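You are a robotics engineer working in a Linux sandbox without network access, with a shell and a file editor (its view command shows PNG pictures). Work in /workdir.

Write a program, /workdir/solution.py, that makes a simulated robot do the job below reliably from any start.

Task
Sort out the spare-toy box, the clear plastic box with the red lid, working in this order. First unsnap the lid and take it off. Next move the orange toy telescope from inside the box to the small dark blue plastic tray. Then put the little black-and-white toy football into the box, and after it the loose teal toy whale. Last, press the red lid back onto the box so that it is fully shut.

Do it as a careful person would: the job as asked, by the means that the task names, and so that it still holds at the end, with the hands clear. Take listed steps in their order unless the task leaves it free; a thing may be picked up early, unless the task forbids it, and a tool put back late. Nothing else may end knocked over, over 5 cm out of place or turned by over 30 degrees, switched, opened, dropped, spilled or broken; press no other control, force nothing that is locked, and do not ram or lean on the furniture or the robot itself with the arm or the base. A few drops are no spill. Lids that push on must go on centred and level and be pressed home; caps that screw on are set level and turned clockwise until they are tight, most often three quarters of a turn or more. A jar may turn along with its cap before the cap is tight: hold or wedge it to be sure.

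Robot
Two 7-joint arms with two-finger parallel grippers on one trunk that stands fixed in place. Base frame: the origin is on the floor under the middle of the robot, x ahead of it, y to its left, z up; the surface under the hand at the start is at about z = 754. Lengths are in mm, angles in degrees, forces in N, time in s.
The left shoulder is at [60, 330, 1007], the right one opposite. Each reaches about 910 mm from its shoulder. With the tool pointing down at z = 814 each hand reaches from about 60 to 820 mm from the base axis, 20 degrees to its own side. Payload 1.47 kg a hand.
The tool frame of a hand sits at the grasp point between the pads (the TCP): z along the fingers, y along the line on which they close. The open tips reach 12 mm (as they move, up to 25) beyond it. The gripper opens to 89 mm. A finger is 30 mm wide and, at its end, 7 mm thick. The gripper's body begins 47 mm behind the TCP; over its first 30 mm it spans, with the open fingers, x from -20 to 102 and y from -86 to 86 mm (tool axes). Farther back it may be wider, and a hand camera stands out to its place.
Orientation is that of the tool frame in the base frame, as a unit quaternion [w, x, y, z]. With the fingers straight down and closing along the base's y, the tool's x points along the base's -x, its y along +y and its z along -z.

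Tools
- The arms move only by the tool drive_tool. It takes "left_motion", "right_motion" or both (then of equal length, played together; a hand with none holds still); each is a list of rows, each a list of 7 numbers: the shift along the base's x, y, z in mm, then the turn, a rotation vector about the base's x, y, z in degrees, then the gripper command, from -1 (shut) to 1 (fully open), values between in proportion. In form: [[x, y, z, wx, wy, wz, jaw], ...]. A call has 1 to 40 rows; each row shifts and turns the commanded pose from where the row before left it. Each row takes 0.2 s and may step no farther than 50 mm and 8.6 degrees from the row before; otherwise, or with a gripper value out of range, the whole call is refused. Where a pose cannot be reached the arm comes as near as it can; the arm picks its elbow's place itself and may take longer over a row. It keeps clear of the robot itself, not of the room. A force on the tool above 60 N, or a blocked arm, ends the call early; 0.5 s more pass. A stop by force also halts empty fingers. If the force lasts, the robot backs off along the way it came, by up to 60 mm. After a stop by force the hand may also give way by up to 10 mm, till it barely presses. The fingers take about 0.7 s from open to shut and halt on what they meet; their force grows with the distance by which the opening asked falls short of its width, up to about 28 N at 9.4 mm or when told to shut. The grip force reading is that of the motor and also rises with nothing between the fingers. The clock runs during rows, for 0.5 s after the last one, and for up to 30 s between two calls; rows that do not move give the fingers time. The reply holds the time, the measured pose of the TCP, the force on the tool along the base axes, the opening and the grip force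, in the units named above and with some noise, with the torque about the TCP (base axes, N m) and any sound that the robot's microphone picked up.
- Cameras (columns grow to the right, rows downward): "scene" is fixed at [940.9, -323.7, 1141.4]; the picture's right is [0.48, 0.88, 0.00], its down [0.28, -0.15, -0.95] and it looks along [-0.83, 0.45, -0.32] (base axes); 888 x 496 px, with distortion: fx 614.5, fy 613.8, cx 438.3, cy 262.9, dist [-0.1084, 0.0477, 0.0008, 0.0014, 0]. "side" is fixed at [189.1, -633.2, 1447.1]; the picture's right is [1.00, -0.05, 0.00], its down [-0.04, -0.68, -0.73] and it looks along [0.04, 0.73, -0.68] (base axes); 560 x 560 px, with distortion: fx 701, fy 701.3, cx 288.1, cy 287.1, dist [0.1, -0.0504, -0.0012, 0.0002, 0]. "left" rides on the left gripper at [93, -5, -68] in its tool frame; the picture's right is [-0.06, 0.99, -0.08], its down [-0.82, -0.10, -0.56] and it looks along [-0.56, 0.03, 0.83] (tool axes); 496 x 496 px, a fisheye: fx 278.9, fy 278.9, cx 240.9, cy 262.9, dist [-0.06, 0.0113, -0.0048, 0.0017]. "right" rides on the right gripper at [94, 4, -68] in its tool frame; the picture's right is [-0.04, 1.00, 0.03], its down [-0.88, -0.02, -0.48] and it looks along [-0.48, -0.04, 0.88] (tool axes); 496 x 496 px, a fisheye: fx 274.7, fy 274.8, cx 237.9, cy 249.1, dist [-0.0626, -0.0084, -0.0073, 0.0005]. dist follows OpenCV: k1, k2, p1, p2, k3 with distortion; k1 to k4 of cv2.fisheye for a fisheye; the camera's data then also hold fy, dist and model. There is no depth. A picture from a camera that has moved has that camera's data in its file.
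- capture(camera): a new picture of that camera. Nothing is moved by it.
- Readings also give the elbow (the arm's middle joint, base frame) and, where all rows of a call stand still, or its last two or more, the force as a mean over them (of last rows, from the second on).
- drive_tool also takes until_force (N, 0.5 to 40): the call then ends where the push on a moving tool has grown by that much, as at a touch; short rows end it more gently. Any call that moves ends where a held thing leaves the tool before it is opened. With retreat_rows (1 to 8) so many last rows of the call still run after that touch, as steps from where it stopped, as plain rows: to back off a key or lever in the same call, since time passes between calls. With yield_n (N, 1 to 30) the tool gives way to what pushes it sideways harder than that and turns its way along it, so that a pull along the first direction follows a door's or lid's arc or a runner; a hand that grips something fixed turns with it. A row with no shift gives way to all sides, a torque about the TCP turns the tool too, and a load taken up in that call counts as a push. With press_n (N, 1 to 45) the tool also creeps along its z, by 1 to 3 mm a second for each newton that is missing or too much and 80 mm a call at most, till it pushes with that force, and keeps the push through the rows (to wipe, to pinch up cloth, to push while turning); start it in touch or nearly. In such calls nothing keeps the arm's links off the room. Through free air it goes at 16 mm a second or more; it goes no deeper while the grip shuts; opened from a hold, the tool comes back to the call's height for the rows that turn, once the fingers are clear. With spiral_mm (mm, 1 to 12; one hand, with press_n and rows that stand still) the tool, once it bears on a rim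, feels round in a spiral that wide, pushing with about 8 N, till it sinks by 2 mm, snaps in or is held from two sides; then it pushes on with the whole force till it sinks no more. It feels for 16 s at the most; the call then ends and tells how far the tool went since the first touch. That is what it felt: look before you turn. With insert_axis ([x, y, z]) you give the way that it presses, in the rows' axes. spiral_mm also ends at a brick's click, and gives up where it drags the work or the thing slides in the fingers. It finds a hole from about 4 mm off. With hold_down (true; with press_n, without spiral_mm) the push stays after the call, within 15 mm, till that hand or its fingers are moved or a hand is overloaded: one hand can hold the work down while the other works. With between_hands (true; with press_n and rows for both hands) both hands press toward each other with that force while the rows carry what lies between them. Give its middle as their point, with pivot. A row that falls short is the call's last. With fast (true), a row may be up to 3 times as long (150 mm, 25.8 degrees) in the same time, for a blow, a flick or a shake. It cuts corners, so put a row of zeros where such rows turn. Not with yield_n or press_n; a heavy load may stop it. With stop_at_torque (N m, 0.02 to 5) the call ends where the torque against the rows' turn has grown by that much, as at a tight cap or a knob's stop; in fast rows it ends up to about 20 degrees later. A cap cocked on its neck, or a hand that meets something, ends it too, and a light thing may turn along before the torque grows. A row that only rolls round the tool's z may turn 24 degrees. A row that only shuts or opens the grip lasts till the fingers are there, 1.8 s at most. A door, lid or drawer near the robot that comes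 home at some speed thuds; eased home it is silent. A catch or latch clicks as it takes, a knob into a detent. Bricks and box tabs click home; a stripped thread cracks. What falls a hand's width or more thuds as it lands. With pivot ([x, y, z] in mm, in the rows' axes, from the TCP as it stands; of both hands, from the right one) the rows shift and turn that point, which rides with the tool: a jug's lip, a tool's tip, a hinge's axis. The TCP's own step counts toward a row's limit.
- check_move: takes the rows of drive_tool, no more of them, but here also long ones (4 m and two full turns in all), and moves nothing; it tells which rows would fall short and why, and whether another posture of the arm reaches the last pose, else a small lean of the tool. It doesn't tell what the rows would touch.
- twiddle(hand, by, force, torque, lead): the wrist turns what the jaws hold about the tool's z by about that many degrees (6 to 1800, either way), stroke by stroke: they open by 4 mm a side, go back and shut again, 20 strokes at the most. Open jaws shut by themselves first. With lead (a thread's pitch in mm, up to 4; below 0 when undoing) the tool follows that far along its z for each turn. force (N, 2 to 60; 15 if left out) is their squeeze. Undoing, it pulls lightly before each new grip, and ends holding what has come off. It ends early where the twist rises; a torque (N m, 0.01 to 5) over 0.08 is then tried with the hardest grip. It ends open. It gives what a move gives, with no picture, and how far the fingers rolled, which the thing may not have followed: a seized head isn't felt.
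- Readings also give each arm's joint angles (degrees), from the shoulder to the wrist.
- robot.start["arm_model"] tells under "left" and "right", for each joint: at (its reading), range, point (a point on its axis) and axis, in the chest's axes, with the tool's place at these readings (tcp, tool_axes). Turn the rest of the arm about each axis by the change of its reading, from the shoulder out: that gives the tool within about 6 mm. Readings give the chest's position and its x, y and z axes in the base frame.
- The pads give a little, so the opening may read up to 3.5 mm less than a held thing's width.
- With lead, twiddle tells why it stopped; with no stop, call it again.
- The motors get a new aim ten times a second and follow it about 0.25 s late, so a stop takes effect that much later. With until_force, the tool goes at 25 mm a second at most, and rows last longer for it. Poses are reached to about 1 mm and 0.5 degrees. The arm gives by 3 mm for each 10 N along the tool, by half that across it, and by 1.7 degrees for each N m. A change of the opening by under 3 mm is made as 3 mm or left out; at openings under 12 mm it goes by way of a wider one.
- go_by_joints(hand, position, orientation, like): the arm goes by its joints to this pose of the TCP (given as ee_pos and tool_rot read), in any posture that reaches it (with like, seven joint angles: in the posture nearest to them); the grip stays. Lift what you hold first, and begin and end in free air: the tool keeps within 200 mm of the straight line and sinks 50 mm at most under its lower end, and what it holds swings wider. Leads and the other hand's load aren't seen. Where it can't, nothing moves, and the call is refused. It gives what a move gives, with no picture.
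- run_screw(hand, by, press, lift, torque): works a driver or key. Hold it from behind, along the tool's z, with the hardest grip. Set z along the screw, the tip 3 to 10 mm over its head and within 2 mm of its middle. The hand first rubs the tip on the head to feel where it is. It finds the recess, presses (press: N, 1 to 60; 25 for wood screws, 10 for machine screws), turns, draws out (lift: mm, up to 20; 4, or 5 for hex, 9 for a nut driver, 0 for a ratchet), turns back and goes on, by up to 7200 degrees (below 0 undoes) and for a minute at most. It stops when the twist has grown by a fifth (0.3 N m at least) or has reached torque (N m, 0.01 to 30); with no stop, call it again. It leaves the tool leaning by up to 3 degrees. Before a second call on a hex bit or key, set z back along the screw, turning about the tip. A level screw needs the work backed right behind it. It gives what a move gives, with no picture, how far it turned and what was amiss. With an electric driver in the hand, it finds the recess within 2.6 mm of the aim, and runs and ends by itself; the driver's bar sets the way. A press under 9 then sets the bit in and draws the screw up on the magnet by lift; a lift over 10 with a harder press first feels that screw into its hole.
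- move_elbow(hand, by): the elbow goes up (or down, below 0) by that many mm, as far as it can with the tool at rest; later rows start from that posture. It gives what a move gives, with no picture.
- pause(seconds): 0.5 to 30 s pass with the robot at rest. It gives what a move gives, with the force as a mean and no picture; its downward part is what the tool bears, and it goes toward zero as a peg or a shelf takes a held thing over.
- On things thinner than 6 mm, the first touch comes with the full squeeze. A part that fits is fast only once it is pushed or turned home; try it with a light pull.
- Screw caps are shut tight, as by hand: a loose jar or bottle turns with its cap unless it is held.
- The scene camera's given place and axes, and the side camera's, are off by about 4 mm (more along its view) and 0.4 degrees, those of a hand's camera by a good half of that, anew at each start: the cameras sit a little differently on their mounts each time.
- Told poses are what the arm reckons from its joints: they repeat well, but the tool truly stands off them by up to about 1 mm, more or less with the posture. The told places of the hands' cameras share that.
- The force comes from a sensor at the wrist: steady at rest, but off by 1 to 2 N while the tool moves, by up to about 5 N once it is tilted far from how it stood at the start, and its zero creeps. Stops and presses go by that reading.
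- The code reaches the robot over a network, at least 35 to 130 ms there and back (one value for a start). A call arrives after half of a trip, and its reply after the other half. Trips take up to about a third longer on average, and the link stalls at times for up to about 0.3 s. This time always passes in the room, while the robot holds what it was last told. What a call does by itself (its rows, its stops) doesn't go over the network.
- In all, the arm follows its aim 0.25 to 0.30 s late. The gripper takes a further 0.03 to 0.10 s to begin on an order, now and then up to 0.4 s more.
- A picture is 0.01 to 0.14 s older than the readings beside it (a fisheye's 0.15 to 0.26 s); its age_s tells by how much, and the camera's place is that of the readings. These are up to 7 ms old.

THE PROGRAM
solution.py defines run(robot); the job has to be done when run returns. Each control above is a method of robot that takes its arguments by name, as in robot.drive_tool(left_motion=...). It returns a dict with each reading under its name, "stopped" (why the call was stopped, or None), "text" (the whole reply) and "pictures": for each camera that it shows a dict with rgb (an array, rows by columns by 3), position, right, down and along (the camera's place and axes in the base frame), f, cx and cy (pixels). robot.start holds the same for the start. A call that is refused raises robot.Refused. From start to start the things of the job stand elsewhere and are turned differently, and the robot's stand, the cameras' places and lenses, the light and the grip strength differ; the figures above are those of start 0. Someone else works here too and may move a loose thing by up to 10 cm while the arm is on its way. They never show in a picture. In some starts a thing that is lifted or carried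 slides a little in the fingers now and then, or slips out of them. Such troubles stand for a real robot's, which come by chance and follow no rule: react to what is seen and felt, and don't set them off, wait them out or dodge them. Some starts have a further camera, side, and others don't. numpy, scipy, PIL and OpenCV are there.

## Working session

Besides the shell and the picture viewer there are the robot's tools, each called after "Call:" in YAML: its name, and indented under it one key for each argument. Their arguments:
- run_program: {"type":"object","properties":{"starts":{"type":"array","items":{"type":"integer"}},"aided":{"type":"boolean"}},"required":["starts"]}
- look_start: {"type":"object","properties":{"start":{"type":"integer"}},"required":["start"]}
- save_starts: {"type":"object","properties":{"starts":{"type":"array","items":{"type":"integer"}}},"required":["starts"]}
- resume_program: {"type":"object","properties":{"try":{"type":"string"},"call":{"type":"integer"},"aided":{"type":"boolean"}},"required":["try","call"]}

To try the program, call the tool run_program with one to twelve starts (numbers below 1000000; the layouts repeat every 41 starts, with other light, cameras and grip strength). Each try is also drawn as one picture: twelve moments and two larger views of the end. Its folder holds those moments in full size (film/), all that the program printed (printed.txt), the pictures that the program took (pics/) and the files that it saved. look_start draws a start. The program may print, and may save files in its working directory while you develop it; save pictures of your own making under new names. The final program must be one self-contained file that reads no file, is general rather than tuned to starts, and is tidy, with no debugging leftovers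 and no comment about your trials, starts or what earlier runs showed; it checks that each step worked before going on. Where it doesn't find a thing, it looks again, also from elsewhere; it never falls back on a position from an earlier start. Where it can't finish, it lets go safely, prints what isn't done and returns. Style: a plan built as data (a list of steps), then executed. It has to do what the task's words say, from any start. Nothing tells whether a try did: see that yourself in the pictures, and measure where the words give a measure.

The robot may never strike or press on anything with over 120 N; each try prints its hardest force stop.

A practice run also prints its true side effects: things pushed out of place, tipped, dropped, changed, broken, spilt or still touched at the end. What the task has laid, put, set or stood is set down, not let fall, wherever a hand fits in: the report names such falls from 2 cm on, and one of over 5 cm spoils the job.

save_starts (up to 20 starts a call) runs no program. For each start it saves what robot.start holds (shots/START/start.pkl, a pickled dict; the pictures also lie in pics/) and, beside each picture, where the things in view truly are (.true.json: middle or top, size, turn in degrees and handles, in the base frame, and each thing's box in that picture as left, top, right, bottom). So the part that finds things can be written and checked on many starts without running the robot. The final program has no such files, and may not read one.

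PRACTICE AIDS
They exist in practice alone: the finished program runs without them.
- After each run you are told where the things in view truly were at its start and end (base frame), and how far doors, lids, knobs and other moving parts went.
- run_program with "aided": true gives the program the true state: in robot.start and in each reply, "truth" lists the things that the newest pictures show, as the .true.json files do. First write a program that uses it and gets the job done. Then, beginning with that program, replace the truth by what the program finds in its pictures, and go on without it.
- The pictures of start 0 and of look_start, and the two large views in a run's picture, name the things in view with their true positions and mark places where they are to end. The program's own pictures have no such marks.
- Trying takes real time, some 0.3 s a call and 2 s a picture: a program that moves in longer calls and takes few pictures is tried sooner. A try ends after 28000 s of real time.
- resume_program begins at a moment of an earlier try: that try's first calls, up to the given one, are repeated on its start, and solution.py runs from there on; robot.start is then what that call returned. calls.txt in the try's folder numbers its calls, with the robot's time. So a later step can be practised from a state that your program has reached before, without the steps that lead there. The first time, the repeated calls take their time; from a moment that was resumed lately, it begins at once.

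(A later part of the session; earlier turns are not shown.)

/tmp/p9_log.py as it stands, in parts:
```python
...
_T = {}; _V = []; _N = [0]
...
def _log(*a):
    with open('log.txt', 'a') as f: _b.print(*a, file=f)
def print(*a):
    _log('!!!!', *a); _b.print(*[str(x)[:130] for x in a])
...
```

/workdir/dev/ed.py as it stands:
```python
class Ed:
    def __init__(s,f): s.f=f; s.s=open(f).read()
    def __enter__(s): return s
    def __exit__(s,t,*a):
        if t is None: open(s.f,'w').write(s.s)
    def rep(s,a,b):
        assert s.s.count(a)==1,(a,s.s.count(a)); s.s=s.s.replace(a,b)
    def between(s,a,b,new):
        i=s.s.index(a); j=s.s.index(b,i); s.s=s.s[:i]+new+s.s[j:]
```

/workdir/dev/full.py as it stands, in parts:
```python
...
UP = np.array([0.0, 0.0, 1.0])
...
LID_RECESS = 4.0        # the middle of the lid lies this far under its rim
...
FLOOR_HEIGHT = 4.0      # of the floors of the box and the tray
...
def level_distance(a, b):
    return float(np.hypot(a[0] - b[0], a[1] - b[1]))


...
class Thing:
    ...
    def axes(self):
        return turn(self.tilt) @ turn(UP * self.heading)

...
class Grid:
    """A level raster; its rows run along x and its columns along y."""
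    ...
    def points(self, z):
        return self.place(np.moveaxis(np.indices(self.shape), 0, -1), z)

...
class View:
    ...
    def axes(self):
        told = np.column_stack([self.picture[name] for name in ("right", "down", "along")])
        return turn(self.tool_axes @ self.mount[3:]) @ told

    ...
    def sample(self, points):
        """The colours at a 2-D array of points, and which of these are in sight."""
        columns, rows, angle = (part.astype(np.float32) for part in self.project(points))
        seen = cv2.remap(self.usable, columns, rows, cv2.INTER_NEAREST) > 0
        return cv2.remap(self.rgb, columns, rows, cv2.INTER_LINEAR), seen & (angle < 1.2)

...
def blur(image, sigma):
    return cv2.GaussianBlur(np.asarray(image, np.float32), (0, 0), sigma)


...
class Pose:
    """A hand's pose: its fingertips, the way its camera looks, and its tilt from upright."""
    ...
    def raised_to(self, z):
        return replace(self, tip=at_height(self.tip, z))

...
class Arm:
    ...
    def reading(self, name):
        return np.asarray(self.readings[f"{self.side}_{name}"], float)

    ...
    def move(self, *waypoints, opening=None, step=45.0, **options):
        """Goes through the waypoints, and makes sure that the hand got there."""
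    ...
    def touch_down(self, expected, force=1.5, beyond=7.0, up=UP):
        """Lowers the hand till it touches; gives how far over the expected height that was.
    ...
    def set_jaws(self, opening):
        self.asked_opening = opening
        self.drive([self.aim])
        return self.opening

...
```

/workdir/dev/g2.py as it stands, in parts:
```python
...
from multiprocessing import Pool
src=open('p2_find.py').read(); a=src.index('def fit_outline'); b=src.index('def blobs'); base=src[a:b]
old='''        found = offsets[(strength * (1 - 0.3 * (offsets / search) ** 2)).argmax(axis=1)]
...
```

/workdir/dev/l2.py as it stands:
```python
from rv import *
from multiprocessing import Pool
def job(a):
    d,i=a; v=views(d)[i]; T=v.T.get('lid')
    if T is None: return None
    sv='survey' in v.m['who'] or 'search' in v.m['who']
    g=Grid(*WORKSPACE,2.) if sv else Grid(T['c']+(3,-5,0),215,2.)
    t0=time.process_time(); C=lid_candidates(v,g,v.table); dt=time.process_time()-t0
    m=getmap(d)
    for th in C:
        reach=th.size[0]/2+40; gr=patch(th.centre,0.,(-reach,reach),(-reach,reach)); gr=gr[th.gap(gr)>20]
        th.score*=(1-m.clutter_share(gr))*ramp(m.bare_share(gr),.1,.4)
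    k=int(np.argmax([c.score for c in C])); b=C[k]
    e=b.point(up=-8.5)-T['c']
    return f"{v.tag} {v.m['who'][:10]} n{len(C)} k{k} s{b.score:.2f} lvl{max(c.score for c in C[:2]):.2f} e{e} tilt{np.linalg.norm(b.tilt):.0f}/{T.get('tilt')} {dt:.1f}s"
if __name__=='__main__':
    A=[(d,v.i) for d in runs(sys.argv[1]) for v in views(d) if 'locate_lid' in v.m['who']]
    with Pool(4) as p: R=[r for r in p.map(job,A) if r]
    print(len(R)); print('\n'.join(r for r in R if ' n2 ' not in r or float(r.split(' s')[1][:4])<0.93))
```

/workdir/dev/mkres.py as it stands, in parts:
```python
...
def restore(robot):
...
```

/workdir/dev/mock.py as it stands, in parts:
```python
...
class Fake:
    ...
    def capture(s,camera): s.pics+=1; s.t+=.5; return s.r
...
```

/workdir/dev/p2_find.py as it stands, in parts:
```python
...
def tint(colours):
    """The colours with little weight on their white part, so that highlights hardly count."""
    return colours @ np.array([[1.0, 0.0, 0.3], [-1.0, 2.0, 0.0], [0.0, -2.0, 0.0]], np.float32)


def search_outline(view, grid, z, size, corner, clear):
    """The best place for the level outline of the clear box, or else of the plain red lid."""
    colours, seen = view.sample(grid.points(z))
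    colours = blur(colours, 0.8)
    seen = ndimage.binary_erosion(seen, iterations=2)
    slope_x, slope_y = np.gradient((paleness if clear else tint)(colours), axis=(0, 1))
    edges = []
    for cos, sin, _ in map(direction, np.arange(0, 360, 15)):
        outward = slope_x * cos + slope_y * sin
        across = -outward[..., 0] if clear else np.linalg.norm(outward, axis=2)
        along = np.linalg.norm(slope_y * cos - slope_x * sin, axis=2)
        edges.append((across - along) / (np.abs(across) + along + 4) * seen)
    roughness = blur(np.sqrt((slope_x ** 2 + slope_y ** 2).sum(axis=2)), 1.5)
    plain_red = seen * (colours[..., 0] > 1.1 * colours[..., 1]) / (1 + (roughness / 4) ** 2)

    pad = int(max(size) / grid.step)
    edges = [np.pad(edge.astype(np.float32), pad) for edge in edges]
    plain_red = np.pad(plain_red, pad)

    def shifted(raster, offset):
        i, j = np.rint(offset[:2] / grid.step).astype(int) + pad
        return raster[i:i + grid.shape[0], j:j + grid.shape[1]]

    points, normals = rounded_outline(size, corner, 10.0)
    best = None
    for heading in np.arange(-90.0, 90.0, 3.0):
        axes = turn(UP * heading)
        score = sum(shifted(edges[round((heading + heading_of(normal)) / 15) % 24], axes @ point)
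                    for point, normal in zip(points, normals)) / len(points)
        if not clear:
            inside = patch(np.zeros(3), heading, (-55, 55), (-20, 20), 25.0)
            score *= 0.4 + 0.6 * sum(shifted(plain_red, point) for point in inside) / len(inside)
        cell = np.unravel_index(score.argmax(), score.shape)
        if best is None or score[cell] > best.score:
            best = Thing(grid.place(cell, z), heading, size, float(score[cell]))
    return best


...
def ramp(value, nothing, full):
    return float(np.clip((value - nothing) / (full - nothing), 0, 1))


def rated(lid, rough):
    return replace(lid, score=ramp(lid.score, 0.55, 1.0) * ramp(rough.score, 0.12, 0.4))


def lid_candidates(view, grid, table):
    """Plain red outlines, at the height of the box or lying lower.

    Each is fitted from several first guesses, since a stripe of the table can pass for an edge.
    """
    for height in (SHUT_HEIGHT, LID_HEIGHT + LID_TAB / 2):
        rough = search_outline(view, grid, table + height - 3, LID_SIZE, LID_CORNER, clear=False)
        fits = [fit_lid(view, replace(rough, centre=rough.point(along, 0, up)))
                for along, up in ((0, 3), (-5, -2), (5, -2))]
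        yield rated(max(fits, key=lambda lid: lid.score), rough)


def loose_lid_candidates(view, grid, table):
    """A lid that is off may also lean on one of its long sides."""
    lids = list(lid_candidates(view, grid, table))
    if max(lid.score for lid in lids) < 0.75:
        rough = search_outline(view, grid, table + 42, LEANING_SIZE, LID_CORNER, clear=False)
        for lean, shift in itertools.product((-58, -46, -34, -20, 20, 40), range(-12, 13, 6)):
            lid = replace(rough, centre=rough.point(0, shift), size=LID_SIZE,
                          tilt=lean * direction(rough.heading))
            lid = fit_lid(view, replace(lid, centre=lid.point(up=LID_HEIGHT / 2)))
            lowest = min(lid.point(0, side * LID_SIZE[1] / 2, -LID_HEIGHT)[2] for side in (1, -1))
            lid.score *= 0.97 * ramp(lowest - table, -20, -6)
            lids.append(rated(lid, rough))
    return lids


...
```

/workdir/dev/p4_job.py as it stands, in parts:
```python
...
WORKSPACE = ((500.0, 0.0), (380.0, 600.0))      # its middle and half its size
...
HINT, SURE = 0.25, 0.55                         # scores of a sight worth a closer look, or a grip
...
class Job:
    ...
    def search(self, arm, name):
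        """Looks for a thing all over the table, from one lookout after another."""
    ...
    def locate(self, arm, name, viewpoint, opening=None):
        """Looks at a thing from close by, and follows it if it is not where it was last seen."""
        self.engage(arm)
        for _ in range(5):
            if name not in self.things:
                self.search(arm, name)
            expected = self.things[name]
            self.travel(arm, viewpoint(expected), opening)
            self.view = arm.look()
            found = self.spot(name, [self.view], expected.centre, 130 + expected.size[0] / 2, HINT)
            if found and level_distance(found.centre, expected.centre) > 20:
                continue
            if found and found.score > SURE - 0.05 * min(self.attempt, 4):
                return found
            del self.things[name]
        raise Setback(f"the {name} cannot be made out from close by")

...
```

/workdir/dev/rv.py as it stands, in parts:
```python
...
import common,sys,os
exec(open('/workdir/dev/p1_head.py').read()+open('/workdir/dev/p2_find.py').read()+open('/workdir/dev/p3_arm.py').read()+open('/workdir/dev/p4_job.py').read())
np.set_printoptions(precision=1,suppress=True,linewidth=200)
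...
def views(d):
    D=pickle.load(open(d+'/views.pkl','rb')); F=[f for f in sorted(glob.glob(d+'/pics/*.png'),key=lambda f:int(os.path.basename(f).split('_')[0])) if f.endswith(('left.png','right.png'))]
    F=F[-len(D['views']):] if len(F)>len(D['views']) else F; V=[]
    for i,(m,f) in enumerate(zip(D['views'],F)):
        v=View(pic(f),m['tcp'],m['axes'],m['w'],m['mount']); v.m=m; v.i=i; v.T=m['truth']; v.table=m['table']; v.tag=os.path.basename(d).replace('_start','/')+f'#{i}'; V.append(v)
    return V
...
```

```bash
cd /workdir/dev && python3 - <<'E'
from ed import Ed
with Ed('p2_find.py') as e:
    e.rep('''def search_outline(''','''def plain_redness(colours):
    """Near 1 on the lid, lower on the table's grain, and near 0 on what is not red."""
    slopes = np.gradient(tint(colours), axis=(0, 1))
    roughness = blur(np.sqrt(np.square(slopes).sum(axis=(0, 3))), 1.5)
    redness = np.interp(colours[..., 0] / (colours[..., 1] + 1), (1.05, 1.3), (0, 1))
    return redness / (1 + (roughness / 4) ** 2)


def search_outline(''')
    e.rep('''    roughness = blur(np.sqrt((slope_x ** 2 + slope_y ** 2).sum(axis=2)), 1.5)
    plain_red = seen * (colours[..., 0] > 1.1 * colours[..., 1]) / (1 + (roughness / 4) ** 2)

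''','''
''')
    e.rep('''    plain_red = np.pad(plain_red, pad)
''','''    plain_red = np.pad(seen * plain_redness(colours), pad)
''')
    e.rep("score *= 0.4 + 0.6 * sum(","score *= 0.2 + 0.8 * sum(")
    e.rep('''def rated(lid, rough):
    return replace(lid, score=ramp(lid.score, 0.55, 1.0) * ramp(rough.score, 0.12, 0.4))
''','''def rated(view, lid, rough):
    """Scores a fitted lid by its edges and by how plain and red its face is."""
    face = Grid((0, 0), (62, 26), 2.0).points(-LID_RECESS)
    colours, seen = view.sample(lid.centre + face @ lid.axes.T)
    plain_red = plain_redness(blur(colours, 0.8))[seen].sum() / max(seen.sum(), 1)
    return replace(lid, score=ramp(lid.score, 0.55, 1.0) * ramp(rough.score, 0.1, 0.36)
                   * ramp(plain_red, 0.35, 0.65))
''')
    e.rep("yield rated(max(fits","yield rated(view, max(fits")
    e.rep("lids.append(rated(lid, rough))","lids.append(rated(view, lid, rough))")
with Ed('p4_job.py') as e:
    e.rep('''        for _ in range(5):
            if name not in self.things:
                self.search(arm, name)
''','''        lost = name not in self.things
        for least_score in np.linspace(SURE, SURE - 0.2, 6):
            if lost:
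                self.search(arm, name)
''')
    e.rep('''            if found and level_distance(found.centre, expected.centre) > 20:
                continue
            if found and found.score > SURE - 0.05 * min(self.attempt, 4):
                return found
            del self.things[name]
''','''            lost = not found or level_distance(found.centre, expected.centre) < 20
            if found and lost and found.score > least_score:
                return found
''')
E
grep -n "def search" -A16 p4_job.py | head -40; grep -n "spot lid.*tilt\[ *-\?[1-6][0-9]\." /workdir/runs/0[123]*/log.txt | cut -c15-140
```

```text
234:    def search(self, arm, name):
235-        """Looks for a thing all over the table, from one lookout after another."""
236-        best_score = HINT
237-        for side, x, y, heading in sorted(LOOKOUTS, key=lambda lookout: lookout[0] != arm.side):
238-            scout = self.arms[side]
239-            self.engage(scout)
240-            self.travel(scout, Pose(np.array([x, y, self.table + LOOKOUT_HEIGHT]), heading))
241-            if self.spot(name, [scout.look()], *WORKSPACE, best_score):
242-                best_score = self.things[name].score
243-            if best_score > SURE:
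244-                break
245-        if best_score == HINT:
246-            raise Setback(f"the {name} is nowhere in sight")
247-        self.engage(arm)
248-
249-    def locate(self, arm, name, viewpoint, opening=None):
250-        """Looks at a thing from close by, and follows it if it is not where it was last seen."""
022_start13/log.txt:196:      spot lid [413.6  79.3 760.9] h-12.9 tilt[-12.3   5.5] s0.29 ERR [ 7.6 -6.7] 0.1
022_start13/log.txt:199:      spot lid [403.8  76.4 786.8] h-15.7 tilt[15.8  4.9] s0.35 ERR [-2.2 -9.6] -2.7
022_start13/log.txt:208:      spot lid [403.3  76.3 787.2] h-15.5 tilt[15.5  4.5] s0.40 ERR [-2.7 -9.7] -2.5
022_start13/log.txt:211:      spot lid [403.2  84.8 811.8] h-12.4 tilt[10.1 -3.3] s0.73 ERR [-2.8 -1.2] 0.6
022_start13/log.txt:214:      spot lid [413.1  83.  764.5] h-12.8 tilt[-22.8   7.8] s0.48 ERR [ 7.1 -3. ] 0.2
022_start13/log.txt:223:      spot lid [411.6  78.6 764.3] h-13.0 tilt[-11.5   4.7] s0.40 ERR [ 5.6 -7.4] -0.0
022_start13/log.txt:226:      spot lid [403.   76.5 786.7] h-15.3 tilt[15.3  4.3] s0.45 ERR [-3.  -9.5] -2.3
022_start13/log.txt:232:      spot lid [413.1  81.9 763.5] h-12.8 tilt[-21.6   8.2] s0.43 ERR [ 7.1 -4.1] 0.2
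022_start13/log.txt:235:      spot lid [403.3  77.  789.1] h-15.0 tilt[15.   2.6] s0.42 ERR [-2.7 -9. ] -2.0
022_start13/log.txt:241:      spot lid [413.6  80.4 760.2] h-12.9 tilt[-16.7   6.6] s0.38 ERR [ 7.6 -5.6] 0.1
022_start13/log.txt:244:      spot lid [403.1  76.6 788.3] h-15.0 tilt[15.2  3. ] s0.39 ERR [-2.9 -9.4] -2.0
022_start13/log.txt:250:      spot lid [413.   79.5 761.1] h-13.0 tilt[-12.5   5.3] s0.34 ERR [ 7.  -6.5] 0.0
022_start13/log.txt:259:      spot lid [405.7  71.8 765.5] h-13.3 tilt[19.5 -3.9] s0.43 ERR [ -0.3 -14.2] -0.3
022_start13/log.txt:269:      spot lid [413.3  80.6 763.4] h-12.9 tilt[-16.9   5.8] s0.39 ERR [ 7.3 -5.4] 0.1
022_start13/log.txt:272:      spot lid [403.3  76.4 786.7] h-15.3 tilt[14.9  3.9] s0.45 ERR [-2.7 -9.6] -2.3
022_start13/log.txt:275:      spot lid [403.1  85.2 812.6] h-12.3 tilt[10.1 -3.6] s0.88 ERR [-2.9 -0.8] 0.7
022_start13/log.txt:278:      spot lid [413.1  81.8 763.5] h-12.8 tilt[-20.3   8. ] s0.44 ERR [ 7.1 -4.2] 0.2
022_start13/log.txt:290:      spot lid [403.9  76.7 787.2] h-15.2 tilt[15.   3.9] s0.42 ERR [-2.1 -9.3] -2.2
022_start13/log.txt:296:      spot lid [412.9  79.7 762.6] h-12.8 tilt[-14.2   5.9] s0.38 ERR [ 6.9 -6.3] 0.2
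022_start13/log.txt:299:      spot lid [402.9  76.8 786.9] h-15.4 tilt[15.5  4.3] s0.37 ERR [-3.1 -9.2] -2.4
022_start13/log.txt:305:      spot lid [413.5  81.4 764. ] h-12.8 tilt[-19.8   7.9] s0.47 ERR [ 7.5 -4.6] 0.2
022_start13/log.txt:362:      spot lid [399.8  71.1 789.4] h-14.1 tilt[15.6  3.2] s0.38 ERR [-3.2 -9.9] -2.1
022_start13/log.txt:368:      spot lid [411.3  76.8 760.3] h-11.6 tilt[-21.9   6.6] s0.38 ERR [ 8.3 -4.2] 0.4
025_start13/log.txt:3:      spot lid [406.5  92.  793.2] h-13.0 tilt[-42.3  10.3] s0.93 ERR [0.5 6. ] 0.0
025_start13/log.txt:6:      spot lid [406.   91.6 794.1] h-13.1 tilt[-42.5  10. ] s0.93 ERR [0.  5.6] -0.1
025_start13/log.txt:10:      spot lid [406.   91.8 794.4] h-13.1 tilt[-42.8   9.9] s0.93 ERR [0.  5.8] -0.1
029_start48/log.txt:211:      spot lid [452.3  86.6 792.3] h-24.1 tilt[-41.6  18.5] s0.73 ERR [2.3 5.6] -0.1
029_start48/log.txt:214:      spot lid [451.6  86.3 794.7] h-24.1 tilt[-40.8  18.4] s0.93 ERR [1.6 5.3] -0.1
029_start48/log.txt:217:      spot lid [451.2  86.4 794.9] h-24.1 tilt[-40.9  18.4] s0.92 ERR [1.2 5.4] -0.1
030_start46/log.txt:25:      spot lid [439.2 127.6 826.7] h-22.6 tilt[11.8 -5.4] s0.61 ERR [-2.8 -2.4] 0.4
032_start68/log.txt:186:      spot lid [487.  186.  833.6] h6.3 tilt[10.4  0.8] s0.89
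032_start71/log.txt:206:      spot lid [387.   63.  805.8] h5.0 tilt[40.7 -3.1] s0.47
032_start71/log.txt:284:      spot lid [393.3 157.9 793.9] h3.2 tilt[-44.4  -1.3] s0.92
032_start71/log.txt:287:      spot lid [392.6 156.8 794.7] h2.7 tilt[-42.7  -1.7] s0.93
032_start71/log.txt:290:      spot lid [392.8 156.9 794.7] h2.8 tilt[-42.6  -1.9] s0.90
032_start72/log.txt:143:      spot lid [413.3  74.1 831.7] h1.2 tilt[-10.3  -2.9] s0.99
032_start72/log.txt:146:      spot lid [413.5  73.9 831.7] h1.2 tilt[-10.   -2.9] s0.99
```

```bash
cd /workdir/dev && python3 - <<'E'
from ed import Ed
with Ed('p4_job.py') as e:
    e.rep('''            lost = not found or level_distance(found.centre, expected.centre) < 20
            if found and lost and found.score > least_score:
                return found
''','''            moved = found and level_distance(found.centre, expected.centre) > 20
            if found and not moved and found.score > least_score:
                return found
            lost = not moved
''')
E
cat > g6.py <<'E'
from rv import *
from multiprocessing import Pool
def job(a):
    d,i,c=a; v=views(d)[i]
    sv='search' in v.m['who']
    g=Grid(*WORKSPACE,2.) if sv else Grid(np.array(c)+(4.3,-31,0),215,2.)
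    C=loose_lid_candidates(v,g,v.table); b=max(C,key=lambda t:t.score)
    ok=level_distance(b.centre,c)<8 and abs(np.linalg.norm(b.tilt)-43)<6
    bad=max([t.score for t in C if level_distance(t.centre,c)>25]+[0])
    return f"{v.tag} {v.m['who'][:17]} {v.m['side'][0]} cam{(v.origin-c).round()} {'ok ' if ok else 'off'} s{b.score:.2f} d{level_distance(b.centre,c):.0f} tilt{np.linalg.norm(b.tilt):.0f} far{bad:.2f}"
if __name__=='__main__':
    R='/workdir/runs/'
    A=[(R+'032_start71',i,(392.6,156.8,794.7)) for i in (32,33,34,35,36,37,38,39,40,54,56)]
    A+=[(R+'022_start13',i,(406,91.8,794.4)) for i in range(21,31)]
    V=views(R+'029_start48'); A+=[(R+'029_start48',v.i,(451.2,86.4,794.9)) for v in V if v.T.get('lid',{}).get('tilt',0)>30]
    with Pool(2) as p: print('\n'.join(p.map(job,A)))
E
python3 g6.py; sed -i 's/C=lid_candidates(v,g,v.table)/C=list(lid_candidates(v,g,v.table))/' l2.py; python3 l2.py '030*'
```

```text
032/71#32 locate<locate_lid l cam[ 41. -31. 219.] ok  s0.68 d1 tilt43 far0.30
032/71#33 locate<locate_lid l cam[ 35. -91. 179.] off s0.23 d18 tilt58 far0.16
032/71#34 locate<put_on_lid l cam[ 44. -75. 183.] off s0.28 d15 tilt58 far0.08
032/71#35 search<locate l cam[ 36.  14. 353.] ok  s0.93 d3 tilt48 far0.00
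032/71#36 search<locate l cam[ 98.  42. 353.] ok  s0.88 d1 tilt42 far0.66
032/71#37 search<locate r cam[  31. -209.  357.] off s0.17 d262 tilt60 far0.17
032/71#38 search<locate r cam[ 177. -302.  357.] off s0.16 d541 tilt42 far0.16
032/71#39 search<locate r cam[ -68. -128.  357.] ok  s0.41 d3 tilt43 far0.30
032/71#40 search<locate r cam[ 82.  -8. 356.] ok  s0.93 d2 tilt44 far0.00
032/71#54 locate<locate_lid l cam[ 28. -80. 145.] off s0.14 d9 tilt58 far0.00
032/71#56 locate<locate_lid l cam[ 40.   3. 168.] ok  s0.93 d0 tilt43 far0.00
022/13#21 locate<locate_lid l cam[ 56.  72. 144.] off s0.99 d80 tilt3 far0.99
022/13#22 locate<put_on_lid l cam[ 24. -79. 183.] off s1.00 d82 tilt4 far1.00
022/13#23 locate<locate_lid l cam[ 55.  71. 146.] off s1.00 d81 tilt3 far1.00
022/13#24 pinch<put_on_lid l cam[121. 101.  80.] off s1.00 d80 tilt4 far1.00
022/13#25 locate<locate_lid l cam[ 34. -32. 220.] ok  s0.93 d0 tilt45 far0.57
022/13#26 search<locate l cam[ 26.  78. 353.] ok  s0.93 d1 tilt45 far0.00
022/13#27 search<locate l cam[ 85. 110. 354.] off s0.77 d9 tilt7 far0.00
022/13#28 locate<locate_lid l cam[ 38. -21. 163.] ok  s0.93 d0 tilt44 far0.49
022/13#29 search<locate l cam[ 26.  76. 353.] ok  s0.93 d1 tilt45 far0.00
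022/13#30 search<locate l cam[ 85. 109. 353.] off s0.78 d7 tilt11 far0.00
029/48#26 locate<locate_lid l cam[  9. -73. 228.] ok  s0.39 d1 tilt45 far0.00
029/48#27 search<locate l cam[-16.  82. 363.] ok  s0.80 d1 tilt46 far0.17
029/48#28 locate<locate_lid l cam[ 40. -13. 176.] ok  s0.93 d0 tilt45 far0.36
029/48#29 locate<locate_lid l cam[ 40. -12. 179.] ok  s0.93 d0 tilt45 far0.46
029/48#30 pinch<take_off_li l cam[132.  70.  50.] off s0.44 d44 tilt58 far0.44
36
030/41#5 locate<loc n2 k0 s0.75 lvl0.75 e[-0.7 -1.7 -1.2] tilt1/0 0.6s
030/41#18 locate<loc n2 k1 s0.87 lvl0.87 e[-0.1 -1.8 -0.8] tilt3/3 0.6s
030/41#21 locate<loc n2 k0 s0.81 lvl0.81 e[-0.8 -1.3 -0.5] tilt1/0 0.6s
030/41#22 locate<loc n2 k0 s0.79 lvl0.79 e[-1.2 -1.  -0.5] tilt1/0 0.5s
030/42#21 locate<loc n2 k0 s0.91 lvl0.91 e[-1.  -0.7  1. ] tilt1/0 0.6s
030/46#5 locate<loc n2 k0 s0.92 lvl0.92 e[ 0.5  0.4 -0.5] tilt1/0 0.6s
```

```bash
cd /workdir/dev && cat mkres.py | cut -c1-220 && cat > x8.py <<'E'
def run(robot):
    J=restore(robot); R=J.right; J.lid_shut=False; R.asked_opening=0; J.held[R]='telescope'
    top=Pose(np.array([301.7,-186.9,827.]),-129.4)
    for k in range(4):
        R.move(top.shifted(np.array([k*.7,k*.4,k*.37])))
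        o=R.touch_down(J.table+FLOOR_HEIGHT+1.5)
        _log('over',o,[l for l in R.readings['text'].split('\n') if 'stop' in l or 'heard' in l], R.reading('torque'))
        for n in ('toy tray','toy telescope'): _log('    ',n,_T.get(n,{}).get('c'),_T.get(n,{}).get('tilt'),_T.get(n,{}).get('foot_top_z'))
        if k==0: robot.capture(camera='scene')
        R.move(R.aim.raised_to(800),step=15.)
E
python3 mkres.py x8.py /workdir/runs/032_start123:9
```

```text
# usage: mkres.py script.py RUNDIR:VIEW ...   -> solution.py with embedded states, keyed by order
import sys,pickle,base64,zlib,subprocess,re,numpy as np
from common import load
st=[]
for a in sys.argv[2:]:
    r,i=a.split(':'); D=pickle.load(open(f'../runs/{r}/views.pkl','rb')); m=D['views'][int(i)]; print(a,'resume at call',m['n'])
    st.append(dict(m=m,map=D['map'],key=a))
open('res.py','w').write('''
import base64,zlib
_ST=_pk.loads(zlib.decompress(base64.b64decode(%r)))
def restore(robot):
    e=min(_ST,key=lambda e:np.linalg.norm(e['m']['tcp']-robot.start[e['m']['side']+'_ee_pos'])); m=e['m']
    if 'arm_model' not in robot.start: robot.start['arm_model']={'left':{'point':[[60,330,0]]},'right':{'point':[[60,-330,0]]}}
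    J=Job(robot); _J[:]=[J]; J.table=m['table']; J.things={k:Thing(**v) for k,v in m['things'].items()}; _T.update(m['truth'])
    J.arms[m['side']].mount[:]=m['mount']; J.key=e['key']
    J.map=TableMap.__new__(TableMap); J.map.grid=Grid(*WORKSPACE,2.)
    for k,v in e['map'].items(): setattr(J.map,k,np.unpackbits(v)[:np.prod(J.map.grid.shape)].reshape(J.map.grid.shape)>0)
    J.calibrate=lambda *a:J.table
    return J
def tr(*N):
    for n in N or ('box','lid'):
        t=_T[_NAMES[n]]; _log('      T',n,t['c'],t['yaw'],t.get('tilt'),t.get('foot_top_z'))
'''%base64.b64encode(zlib.compress(pickle.dumps(st)))+open(sys.argv[1]).read())
subprocess.run(['./mk','res.py'])Traceback (most recent call last):
  File "/workdir/dev/mkres.py", line 6, in <module>
    r,i=a.split(':'); D=pickle.load(open(f'../runs/{r}/views.pkl','rb')); m=D['views'][int(i)]; print(a,'resume at call',m['n'])
                                    ~~~~^^^^^^^^^^^^^^^^^^^^^^^^^^^^^^^
FileNotFoundError: [Errno 2] No such file or directory: '../runs//workdir/runs/032_start123/views.pkl'
```

```bash
cd /workdir/dev && python3 mkres.py x8.py 032_start123:9
```

```text
1424 full.py
032_start123:9 resume at call 44
```

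Call:
resume_program:
  try: "032_start123"
  call: 44
  aided: true

```text
start 123: the program ran to its end; ended at 130 s after 13 calls; force stops 0; side effects: toy telescope is still touched; picture: runs/033_start123/film.png
truly, at the start (base frame, mm): spare toy box middle [359.0, 164.0, 785.0], turned -166.0 degrees; toy telescope middle [359.0, 164.0, 768.0], turned 104.0 degrees; toy tray top [306.0, -182.0, 758.0], turned -130.0 degrees; toy football middle [229.0, -9.0, 763.0], turned 17.0 degrees; spares box top [359.0, 164.0, 758.0], turned -166.0 degrees; toy whale middle [357.0, 58.0, 762.0], turned -34.0 degrees; lid middle [359.0, 164.0, 814.0], turned -166.0 degrees; small tray middle [306.0, -182.0, 766.0], turned -130.0 degrees; flask cup middle [604.0, -333.0, 986.0], turned 122.0 degrees; vacuum flask middle [604.0, -333.0, 881.0], turned 122.0 degrees; toy spade middle [663.0, -66.0, 757.0], turned 173.0 degrees; wrapped card stack middle [650.0, 303.0, 786.0], turned 164.0 degrees; wrapped card stack middle [659.0, 225.0, 786.0], turned -106.0 degrees; wrapped card stack middle [649.0, 302.0, 777.0], turned 165.0 degrees; toy dinosaur middle [683.0, -71.0, 760.0], turned 103.0 degrees; wrapped card stack middle [658.0, 223.0, 777.0], turned -105.0 degrees
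truly, at the end (base frame, mm): spare toy box middle [361.0, 161.0, 785.0], turned -167.0 degrees; toy telescope middle [310.0, -178.0, 811.0], turned 51.0 degrees; toy tray top [308.0, -179.0, 758.0], turned -129.0 degrees; toy football middle [229.0, -9.0, 763.0], turned 17.0 degrees; spares box top [361.0, 161.0, 759.0], turned -167.0 degrees; toy whale middle [357.0, 58.0, 762.0], turned -34.0 degrees; small tray middle [308.0, -179.0, 766.0], turned -129.0 degrees; mug middle [519.0, -415.0, 800.0], turned 22.0 degrees; lid middle [327.0, 291.0, 768.0], turned -166.0 degrees; vacuum flask middle [604.0, -333.0, 881.0], turned 122.0 degrees; ink-stained blank top left dust flap middle [511.0, 475.0, 755.0], turned to -0.0 degrees (shut -30.0, open 110.0); ink-stained blank top lid tab middle [507.0, 519.0, 755.0], turned to 0.0 degrees (shut 0.0, open 90.0); flask cup middle [604.0, -333.0, 986.0], turned 122.0 degrees; ink-stained blank top lid middle [521.0, 514.0, 755.0], turned to 90.0 degrees (shut 0.0, open 100.0); toy spade middle [663.0, -66.0, 757.0], turned 173.0 degrees; sponge middle [497.0, 641.0, 771.0]
truly, parts that move: ink-stained blank top left dust flap turns from -30 (shut) to 110 (open) degrees: -0 at the start, -0 to -0 on the way, -0 at the end; ink-stained blank top lid tab turns from 0 (shut) to 90 (open) degrees: 0 at the start, 0 to 0 on the way, 0 at the end; ink-stained blank top lid turns from 0 (shut) to 100 (open) degrees: 90 at the start, 90 to 90 on the way, 90 at the end; ink-stained blank front panel turns from 1 (shut) to 179 (open) degrees: 3 at the start, 3 to 3 on the way, 3 at the end; ink-stained blank top right dust flap turns from -30 (shut) to 110 (open) degrees: 0 at the start, 0 to 0 on the way, 0 at the end; ink-stained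 blank side panel turns from 3 (shut) to 90 (open) degrees: 3 at the start, 3 to 3 on the way, 3 at the end; ink-stained blank bottom flap turns from 0 (shut) to 100 (open) degrees: 90 at the start, 90 to 90 on the way, 90 at the end
```

```bash
cd /workdir/runs && cut -c1-260 033_start123/log.txt | sed 's/ q \[[^]]*\]//'; grep -h "passed its limit" */log.txt | cut -c1-60 | head; grep -h "put<move_toy.*TOUCH" 032*/log.txt | cut -c1-100 | head -12
```

```text
      TRUTH spare toy box [361. 161. 785.] -167.0 0 [755.0, 815.0]
      TRUTH toy telescope [ 308. -179.  836.] 50.0 0 [826.0, 846.0]
      TRUTH toy tray [ 306. -182.  758.] -130.0 None None
      TRUTH toy football [229.  -9. 763.] 17.0 0 [754.0, 772.0]
      TRUTH toy whale [357.  58. 762.] -34.0 0 [754.0, 770.0]
      TRUTH lid [327. 291. 768.] -166.0 3 [754.0, 781.0]
1 101.8  R [ 301.7 -186.8  826.9] h-130 F [-0.4 -0.1 -0.4] w20.8 
      TRUTH toy telescope [ 308. -179.  768.] 50.0 0 [758.0, 778.0]
2 107.0  R [ 301.6 -186.4  758.4] h-130 F [-0.2  0.3  0.1] w20.4 TOUCH
over -2.04001715034849 ["stopped in row 24 (right hand): the force on the tool changed by as much as was asked; the commanded pose now lies on the row's line, as far along as the tool got"] [-0. -0.  0.]
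     toy tray [ 307. -181.  758.] None None
     toy telescope [ 308. -179.  768.] 0 [758.0, 778.0]
      TRUTH toy telescope [ 308. -180.  810.] 50.0 0 [800.0, 821.0]
3 108.3  R [ 301.2 -187.   800.7] h-130 F [ 0.1  0.4 -0.4] w20.4 
      TRUTH toy telescope [ 309. -179.  837.] 51.0 0 [827.0, 847.0]
4 109.1  R [ 302.5 -186.7  827.5] h-129 F [ 0.2  0.1 -0.6] w20.4 
      TRUTH toy telescope [ 309. -179.  768.] 51.0 0 [758.0, 778.0]
5 114.4  R [ 303.2 -186.3  758.5] h-129 F [ 0.1 -0.1  0.3] w20.4 TOUCH
over -1.9404171821298632 ["stopped in row 24 (right hand): the force on the tool changed by as much as was asked; the commanded pose now lies on the row's line, as far along as the tool got"] [0. 0. 0.]
     toy tray [ 308. -180.  758.] None None
     toy telescope [ 309. -179.  768.] 0 [758.0, 778.0]
      TRUTH toy telescope [ 309. -179.  810.] 51.0 0 [800.0, 819.0]
6 115.6  R [ 302.6 -186.5  799.9] h-129 F [-0.2 -0.1 -0.3] w20.4 
      TRUTH toy telescope [ 309. -180.  837.] 51.0 1 [827.0, 847.0]
7 116.4  R [ 302.6 -187.   827.6] h-129 F [ 0.4  0.3 -0.6] w20.4 
      TRUTH toy telescope [ 309. -179.  768.] 51.0 0 [758.0, 778.0]
8 121.7  R [ 303.2 -186.5  758.6] h-129 F [-0.2  0.1  0.1] w20.4 TOUCH
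over -1.8398169222174374 ["stopped in row 24 (right hand): the force on the tool changed by as much as was asked; the commanded pose now lies on the row's line, as far along as the tool got"] [ 0. -0.  0.]
     toy tray [ 308. -179.  758.] None None
     toy telescope [ 309. -179.  768.] 0 [758.0, 778.0]
      TRUTH toy telescope [ 309. -179.  810.] 51.0 0 [800.0, 820.0]
9 122.9  R [ 302.7 -186.9  799.8] h-129 F [ 0.  -0.2 -0.7] w20.4 
      TRUTH toy telescope [ 309. -178.  838.] 51.0 0 [828.0, 848.0]
10 123.7  R [ 302.8 -185.3  828.1] h-129 F [ 0.3  0.  -0.6] w20.4 
      TRUTH toy telescope [ 310. -178.  768.] 51.0 0 [758.0, 778.0]
11 128.9  R [ 303.2 -185.4  758.4] h-129 F [0.  0.  0.2] w20.4 TOUCH
over -2.0400170072535957 ["stopped in row 24 (right hand): the force on the tool changed by as much as was asked; the commanded pose now lies on the row's line, as far along as the tool got"] [ 0. -0.  0.]
     toy tray [ 308. -179.  758.] None None
     toy telescope [ 310. -178.  768.] 0 [758.0, 778.0]
      TRUTH toy telescope [ 310. -178.  811.] 51.0 0 [801.0, 821.0]
12 130.1  R [ 303.5 -185.8  800.9] h-129 F [ 0.1  0.  -0.6] w20.4 
46 106.9 put<move_toy R [ 301.  -187.9  758.4] h-129 F [-0.1
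46 107.5 put<move_toy R [ 475.4 -135.2  754.7] h-172 F [ 0.  -0.3  0.5] w20.4 q [ 49  18 -24 131  13
61 135.4 put<move_toy R [398.9 126.5 755.2] h-77 F [ 0.1 -0.2  0.6] w16.4 q [ 64  33 -12 104  10  44
76 157.1 put<move_toy R [459.1 125.1 816. ] h-77 F [ 0.  -0.5 -0.1] w9.6 q [ 56  34 -10  92   6  55 
77 162.2 put<move_toy R [460.3 125.9 754.7] h-77 F [ 0.2 -0.4  0.9] w9.6 q [ 55  40  -8  93   7  48 
46 104.7 put<move_toy R [ 299.5 -198.9  756.7] h-105 F [-0.1  0.3  0.1] w20.4 q [ 94 -42 -78 163 -62
61 131.6 put<move_toy R [363.4  45.8 756.5] h-103 F [0.1 0.6 0.3] w16.5 q [ 170  -43 -115  122  -53 
76 159.7 put<move_toy R [425.9  48.2 756.1] h-103 F [0.1 0.8 0.3] w9.5 q [ 172  -47 -119  112  -52  
47 104.9 put<move_toy R [350.6 -22.6 752.1] h-97 F [ 0.1 -0.1  0.1] w20.5 q [ 45  12   2 139  -1  29
62 132.9 put<move_toy R [400.6 151.5 751.7] h-82 F [-0.3 -0.2  0.7] w17.2 q [ 49  37   6  98  -5  45
77 158.3 put<move_toy R [461.9 144.5 751.7] h-82 F [ 0.1 -0.1  0.7] w10.8 q [ 45  43   6  88  -6  50
47 111.9 put<move_toy R [ 329.6 -202.1  759. ] h-150 F [ 0.4 -0.4  0.1] w20.4 q [ 34 -10 -10 163  -4
62 137.2 put<move_toy R [355.3 183.4 759.3] h-78 F [0.2 0.1 0.6] w16.8 q [ 55  37   6  97  -5  47 -3
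```

```bash
cd /workdir/dev && cat > x8.py <<'E'
def run(robot):
    J=restore(robot); R=J.right; J.lid_shut=False; R.asked_opening=0; J.held[R]='telescope'
    top=Pose(np.array([301.7,-186.9,785.]),-129.4)
    for k in range(10):
        R.move(top.shifted(np.array([0,0,k*.37])))
        o=R.touch_down(J.table+FLOOR_HEIGHT+1.5)
        _log('over',round(o,2),R.reading('contact_force'),_T['toy tray']['c'],_T['toy telescope']['c'],_T['toy telescope']['foot_top_z'])
        if k==2:
            R.set_jaws(32); R.move(R.aim.shifted(2.5*UP)); R.set_jaws(0); _log('over regrip',R.opening)
        R.move(R.aim.raised_to(780),step=15.)
E
python3 mkres.py x8.py 032_start123:9
```

```text
1424 full.py
032_start123:9 resume at call 44
```

Call:
resume_program:
  try: "032_start123"
  call: 44
  aided: true

```text
start 123: the program ran to its end; ended at 154 s after 33 calls; force stops 1, the hardest at 60 N; side effects: toy telescope is still touched; picture: runs/034_start123/film.png
truly, at the start (base frame, mm): spare toy box middle [359.0, 164.0, 785.0], turned -166.0 degrees; toy telescope middle [359.0, 164.0, 768.0], turned 104.0 degrees; toy tray top [306.0, -182.0, 758.0], turned -130.0 degrees; toy football middle [229.0, -9.0, 763.0], turned 17.0 degrees; spares box top [359.0, 164.0, 758.0], turned -166.0 degrees; toy whale middle [357.0, 58.0, 762.0], turned -34.0 degrees; lid middle [359.0, 164.0, 814.0], turned -166.0 degrees; small tray middle [306.0, -182.0, 766.0], turned -130.0 degrees; flask cup middle [604.0, -333.0, 986.0], turned 122.0 degrees; vacuum flask middle [604.0, -333.0, 881.0], turned 122.0 degrees; toy spade middle [663.0, -66.0, 757.0], turned 173.0 degrees; wrapped card stack middle [650.0, 303.0, 786.0], turned 164.0 degrees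; wrapped card stack middle [659.0, 225.0, 786.0], turned -106.0 degrees; wrapped card stack middle [649.0, 302.0, 777.0], turned 165.0 degrees; toy dinosaur middle [683.0, -71.0, 760.0], turned 103.0 degrees; wrapped card stack middle [658.0, 223.0, 777.0], turned -105.0 degrees
truly, at the end (base frame, mm): spare toy box middle [361.0, 161.0, 785.0], turned -167.0 degrees; toy telescope middle [308.0, -179.0, 787.0], turned 51.0 degrees; toy tray top [308.0, -178.0, 758.0], turned -129.0 degrees; toy football middle [229.0, -9.0, 763.0], turned 17.0 degrees; spares box top [361.0, 161.0, 759.0], turned -167.0 degrees; toy whale middle [357.0, 58.0, 762.0], turned -34.0 degrees; small tray middle [308.0, -178.0, 766.0], turned -129.0 degrees; mug middle [519.0, -415.0, 800.0], turned 22.0 degrees; lid middle [327.0, 291.0, 768.0], turned -166.0 degrees; vacuum flask middle [604.0, -333.0, 881.0], turned 122.0 degrees; ink-stained blank top left dust flap middle [511.0, 475.0, 755.0], turned to -0.0 degrees (shut -30.0, open 110.0); ink-stained blank top lid tab middle [507.0, 519.0, 755.0], turned to 0.0 degrees (shut 0.0, open 90.0); ink-stained blank top lid middle [521.0, 514.0, 755.0], turned to 90.0 degrees (shut 0.0, open 100.0); toy spade middle [663.0, -66.0, 757.0], turned 173.0 degrees; ink-stained blank top right dust flap middle [530.0, 535.0, 756.0], turned to 0.0 degrees (shut -30.0, open 110.0); flask cup middle [604.0, -333.0, 986.0], turned 122.0 degrees
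truly, parts that move: ink-stained blank top left dust flap turns from -30 (shut) to 110 (open) degrees: -0 at the start, -0 to -0 on the way, -0 at the end; ink-stained blank top lid tab turns from 0 (shut) to 90 (open) degrees: 0 at the start, 0 to 0 on the way, 0 at the end; ink-stained blank top lid turns from 0 (shut) to 100 (open) degrees: 90 at the start, 90 to 90 on the way, 90 at the end; ink-stained blank top right dust flap turns from -30 (shut) to 110 (open) degrees: 0 at the start, 0 to 0 on the way, 0 at the end
```

```bash
cd /workdir/runs && grep "^over" 034_start123/log.txt
```

```text
over -2.04 [-0.2 -0.2  1.1] [ 306. -181.  758.] [ 308. -179.  768.] [758.0, 778.0]
over -2.04 [-0.2 -0.2 -0.3] [ 307. -180.  758.] [ 308. -180.  768.] [758.0, 778.0]
over -2.04 [-1.  -0.4  4.3] [ 308. -179.  758.] [ 307. -180.  768.] [758.0, 778.0]
over regrip 20.8
over 0.86 [-0.1 -0.1  0.2] [ 308. -179.  758.] [ 309. -179.  768.] [758.0, 778.0]
over 0.96 [-0.2  0.   0.1] [ 308. -179.  758.] [ 308. -179.  768.] [758.0, 778.0]
over 0.86 [0.  0.3 0.2] [ 308. -179.  758.] [ 308. -179.  768.] [758.0, 778.0]
over 0.96 [-0.3  0.2  0. ] [ 308. -178.  758.] [ 308. -179.  768.] [758.0, 778.0]
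over 0.76 [-0.4  0.1  0.1] [ 308. -178.  758.] [ 308. -179.  768.] [758.0, 778.0]
over 0.96 [-0.2  0.  -0.1] [ 308. -178.  758.] [ 308. -179.  768.] [758.0, 778.0]
over 0.66 [ 0.2 -0.2  0.1] [ 308. -178.  758.] [ 308. -179.  768.] [758.0, 778.0]
```

```bash
cd /workdir/runs && grep -v TRUTH 034_start123/log.txt | grep -E "TOUCH|stopped in|regrip" | sed 's/ q \[[^]]*\]//' | cut -c1-170; cd ../dev; ./mk
```

```text
2 105.2  R [ 301.8 -186.3  758.4] h-130 F [-0.2 -0.2  1.1] w20.4 TOUCH
5 110.3  R [ 301.9 -187.2  758.4] h-129 F [-0.2 -0.2 -0.3] w20.4 TOUCH
8 115.4  R [ 301.4 -187.   758.4] h-129 F [-1.  -0.4  4.3] w20.4 stopped in row 14 (right hand): the force on the tool passed its limit at 60 N (the readin stops so far: 
over regrip 20.8
14 123.3  R [ 302.3 -186.8  761.3] h-129 F [-0.1 -0.1  0.2] w20.8 TOUCH stops so far: 1, the hardest at 60 N
17 128.2  R [ 301.6 -187.   761.4] h-130 F [-0.2  0.   0.1] w20.8 TOUCH stops so far: 1, the hardest at 60 N
20 133.1  R [ 301.8 -186.9  761.3] h-129 F [0.  0.3 0.2] w20.8 TOUCH stops so far: 1, the hardest at 60 N
23 138.0  R [ 301.7 -186.6  761.4] h-130 F [-0.3  0.2  0. ] w20.8 TOUCH stops so far: 1, the hardest at 60 N
26 142.8  R [ 301.4 -187.2  761.2] h-129 F [-0.4  0.1  0.1] w20.8 TOUCH stops so far: 1, the hardest at 60 N
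29 147.7  R [ 301.6 -186.6  761.4] h-130 F [-0.2  0.  -0.1] w20.8 TOUCH stops so far: 1, the hardest at 60 N
32 152.5  R [ 302.  -187.1  761.1] h-129 F [ 0.2 -0.2  0.1] w20.8 TOUCH stops so far: 1, the hardest at 60 N
1424 full.py
```

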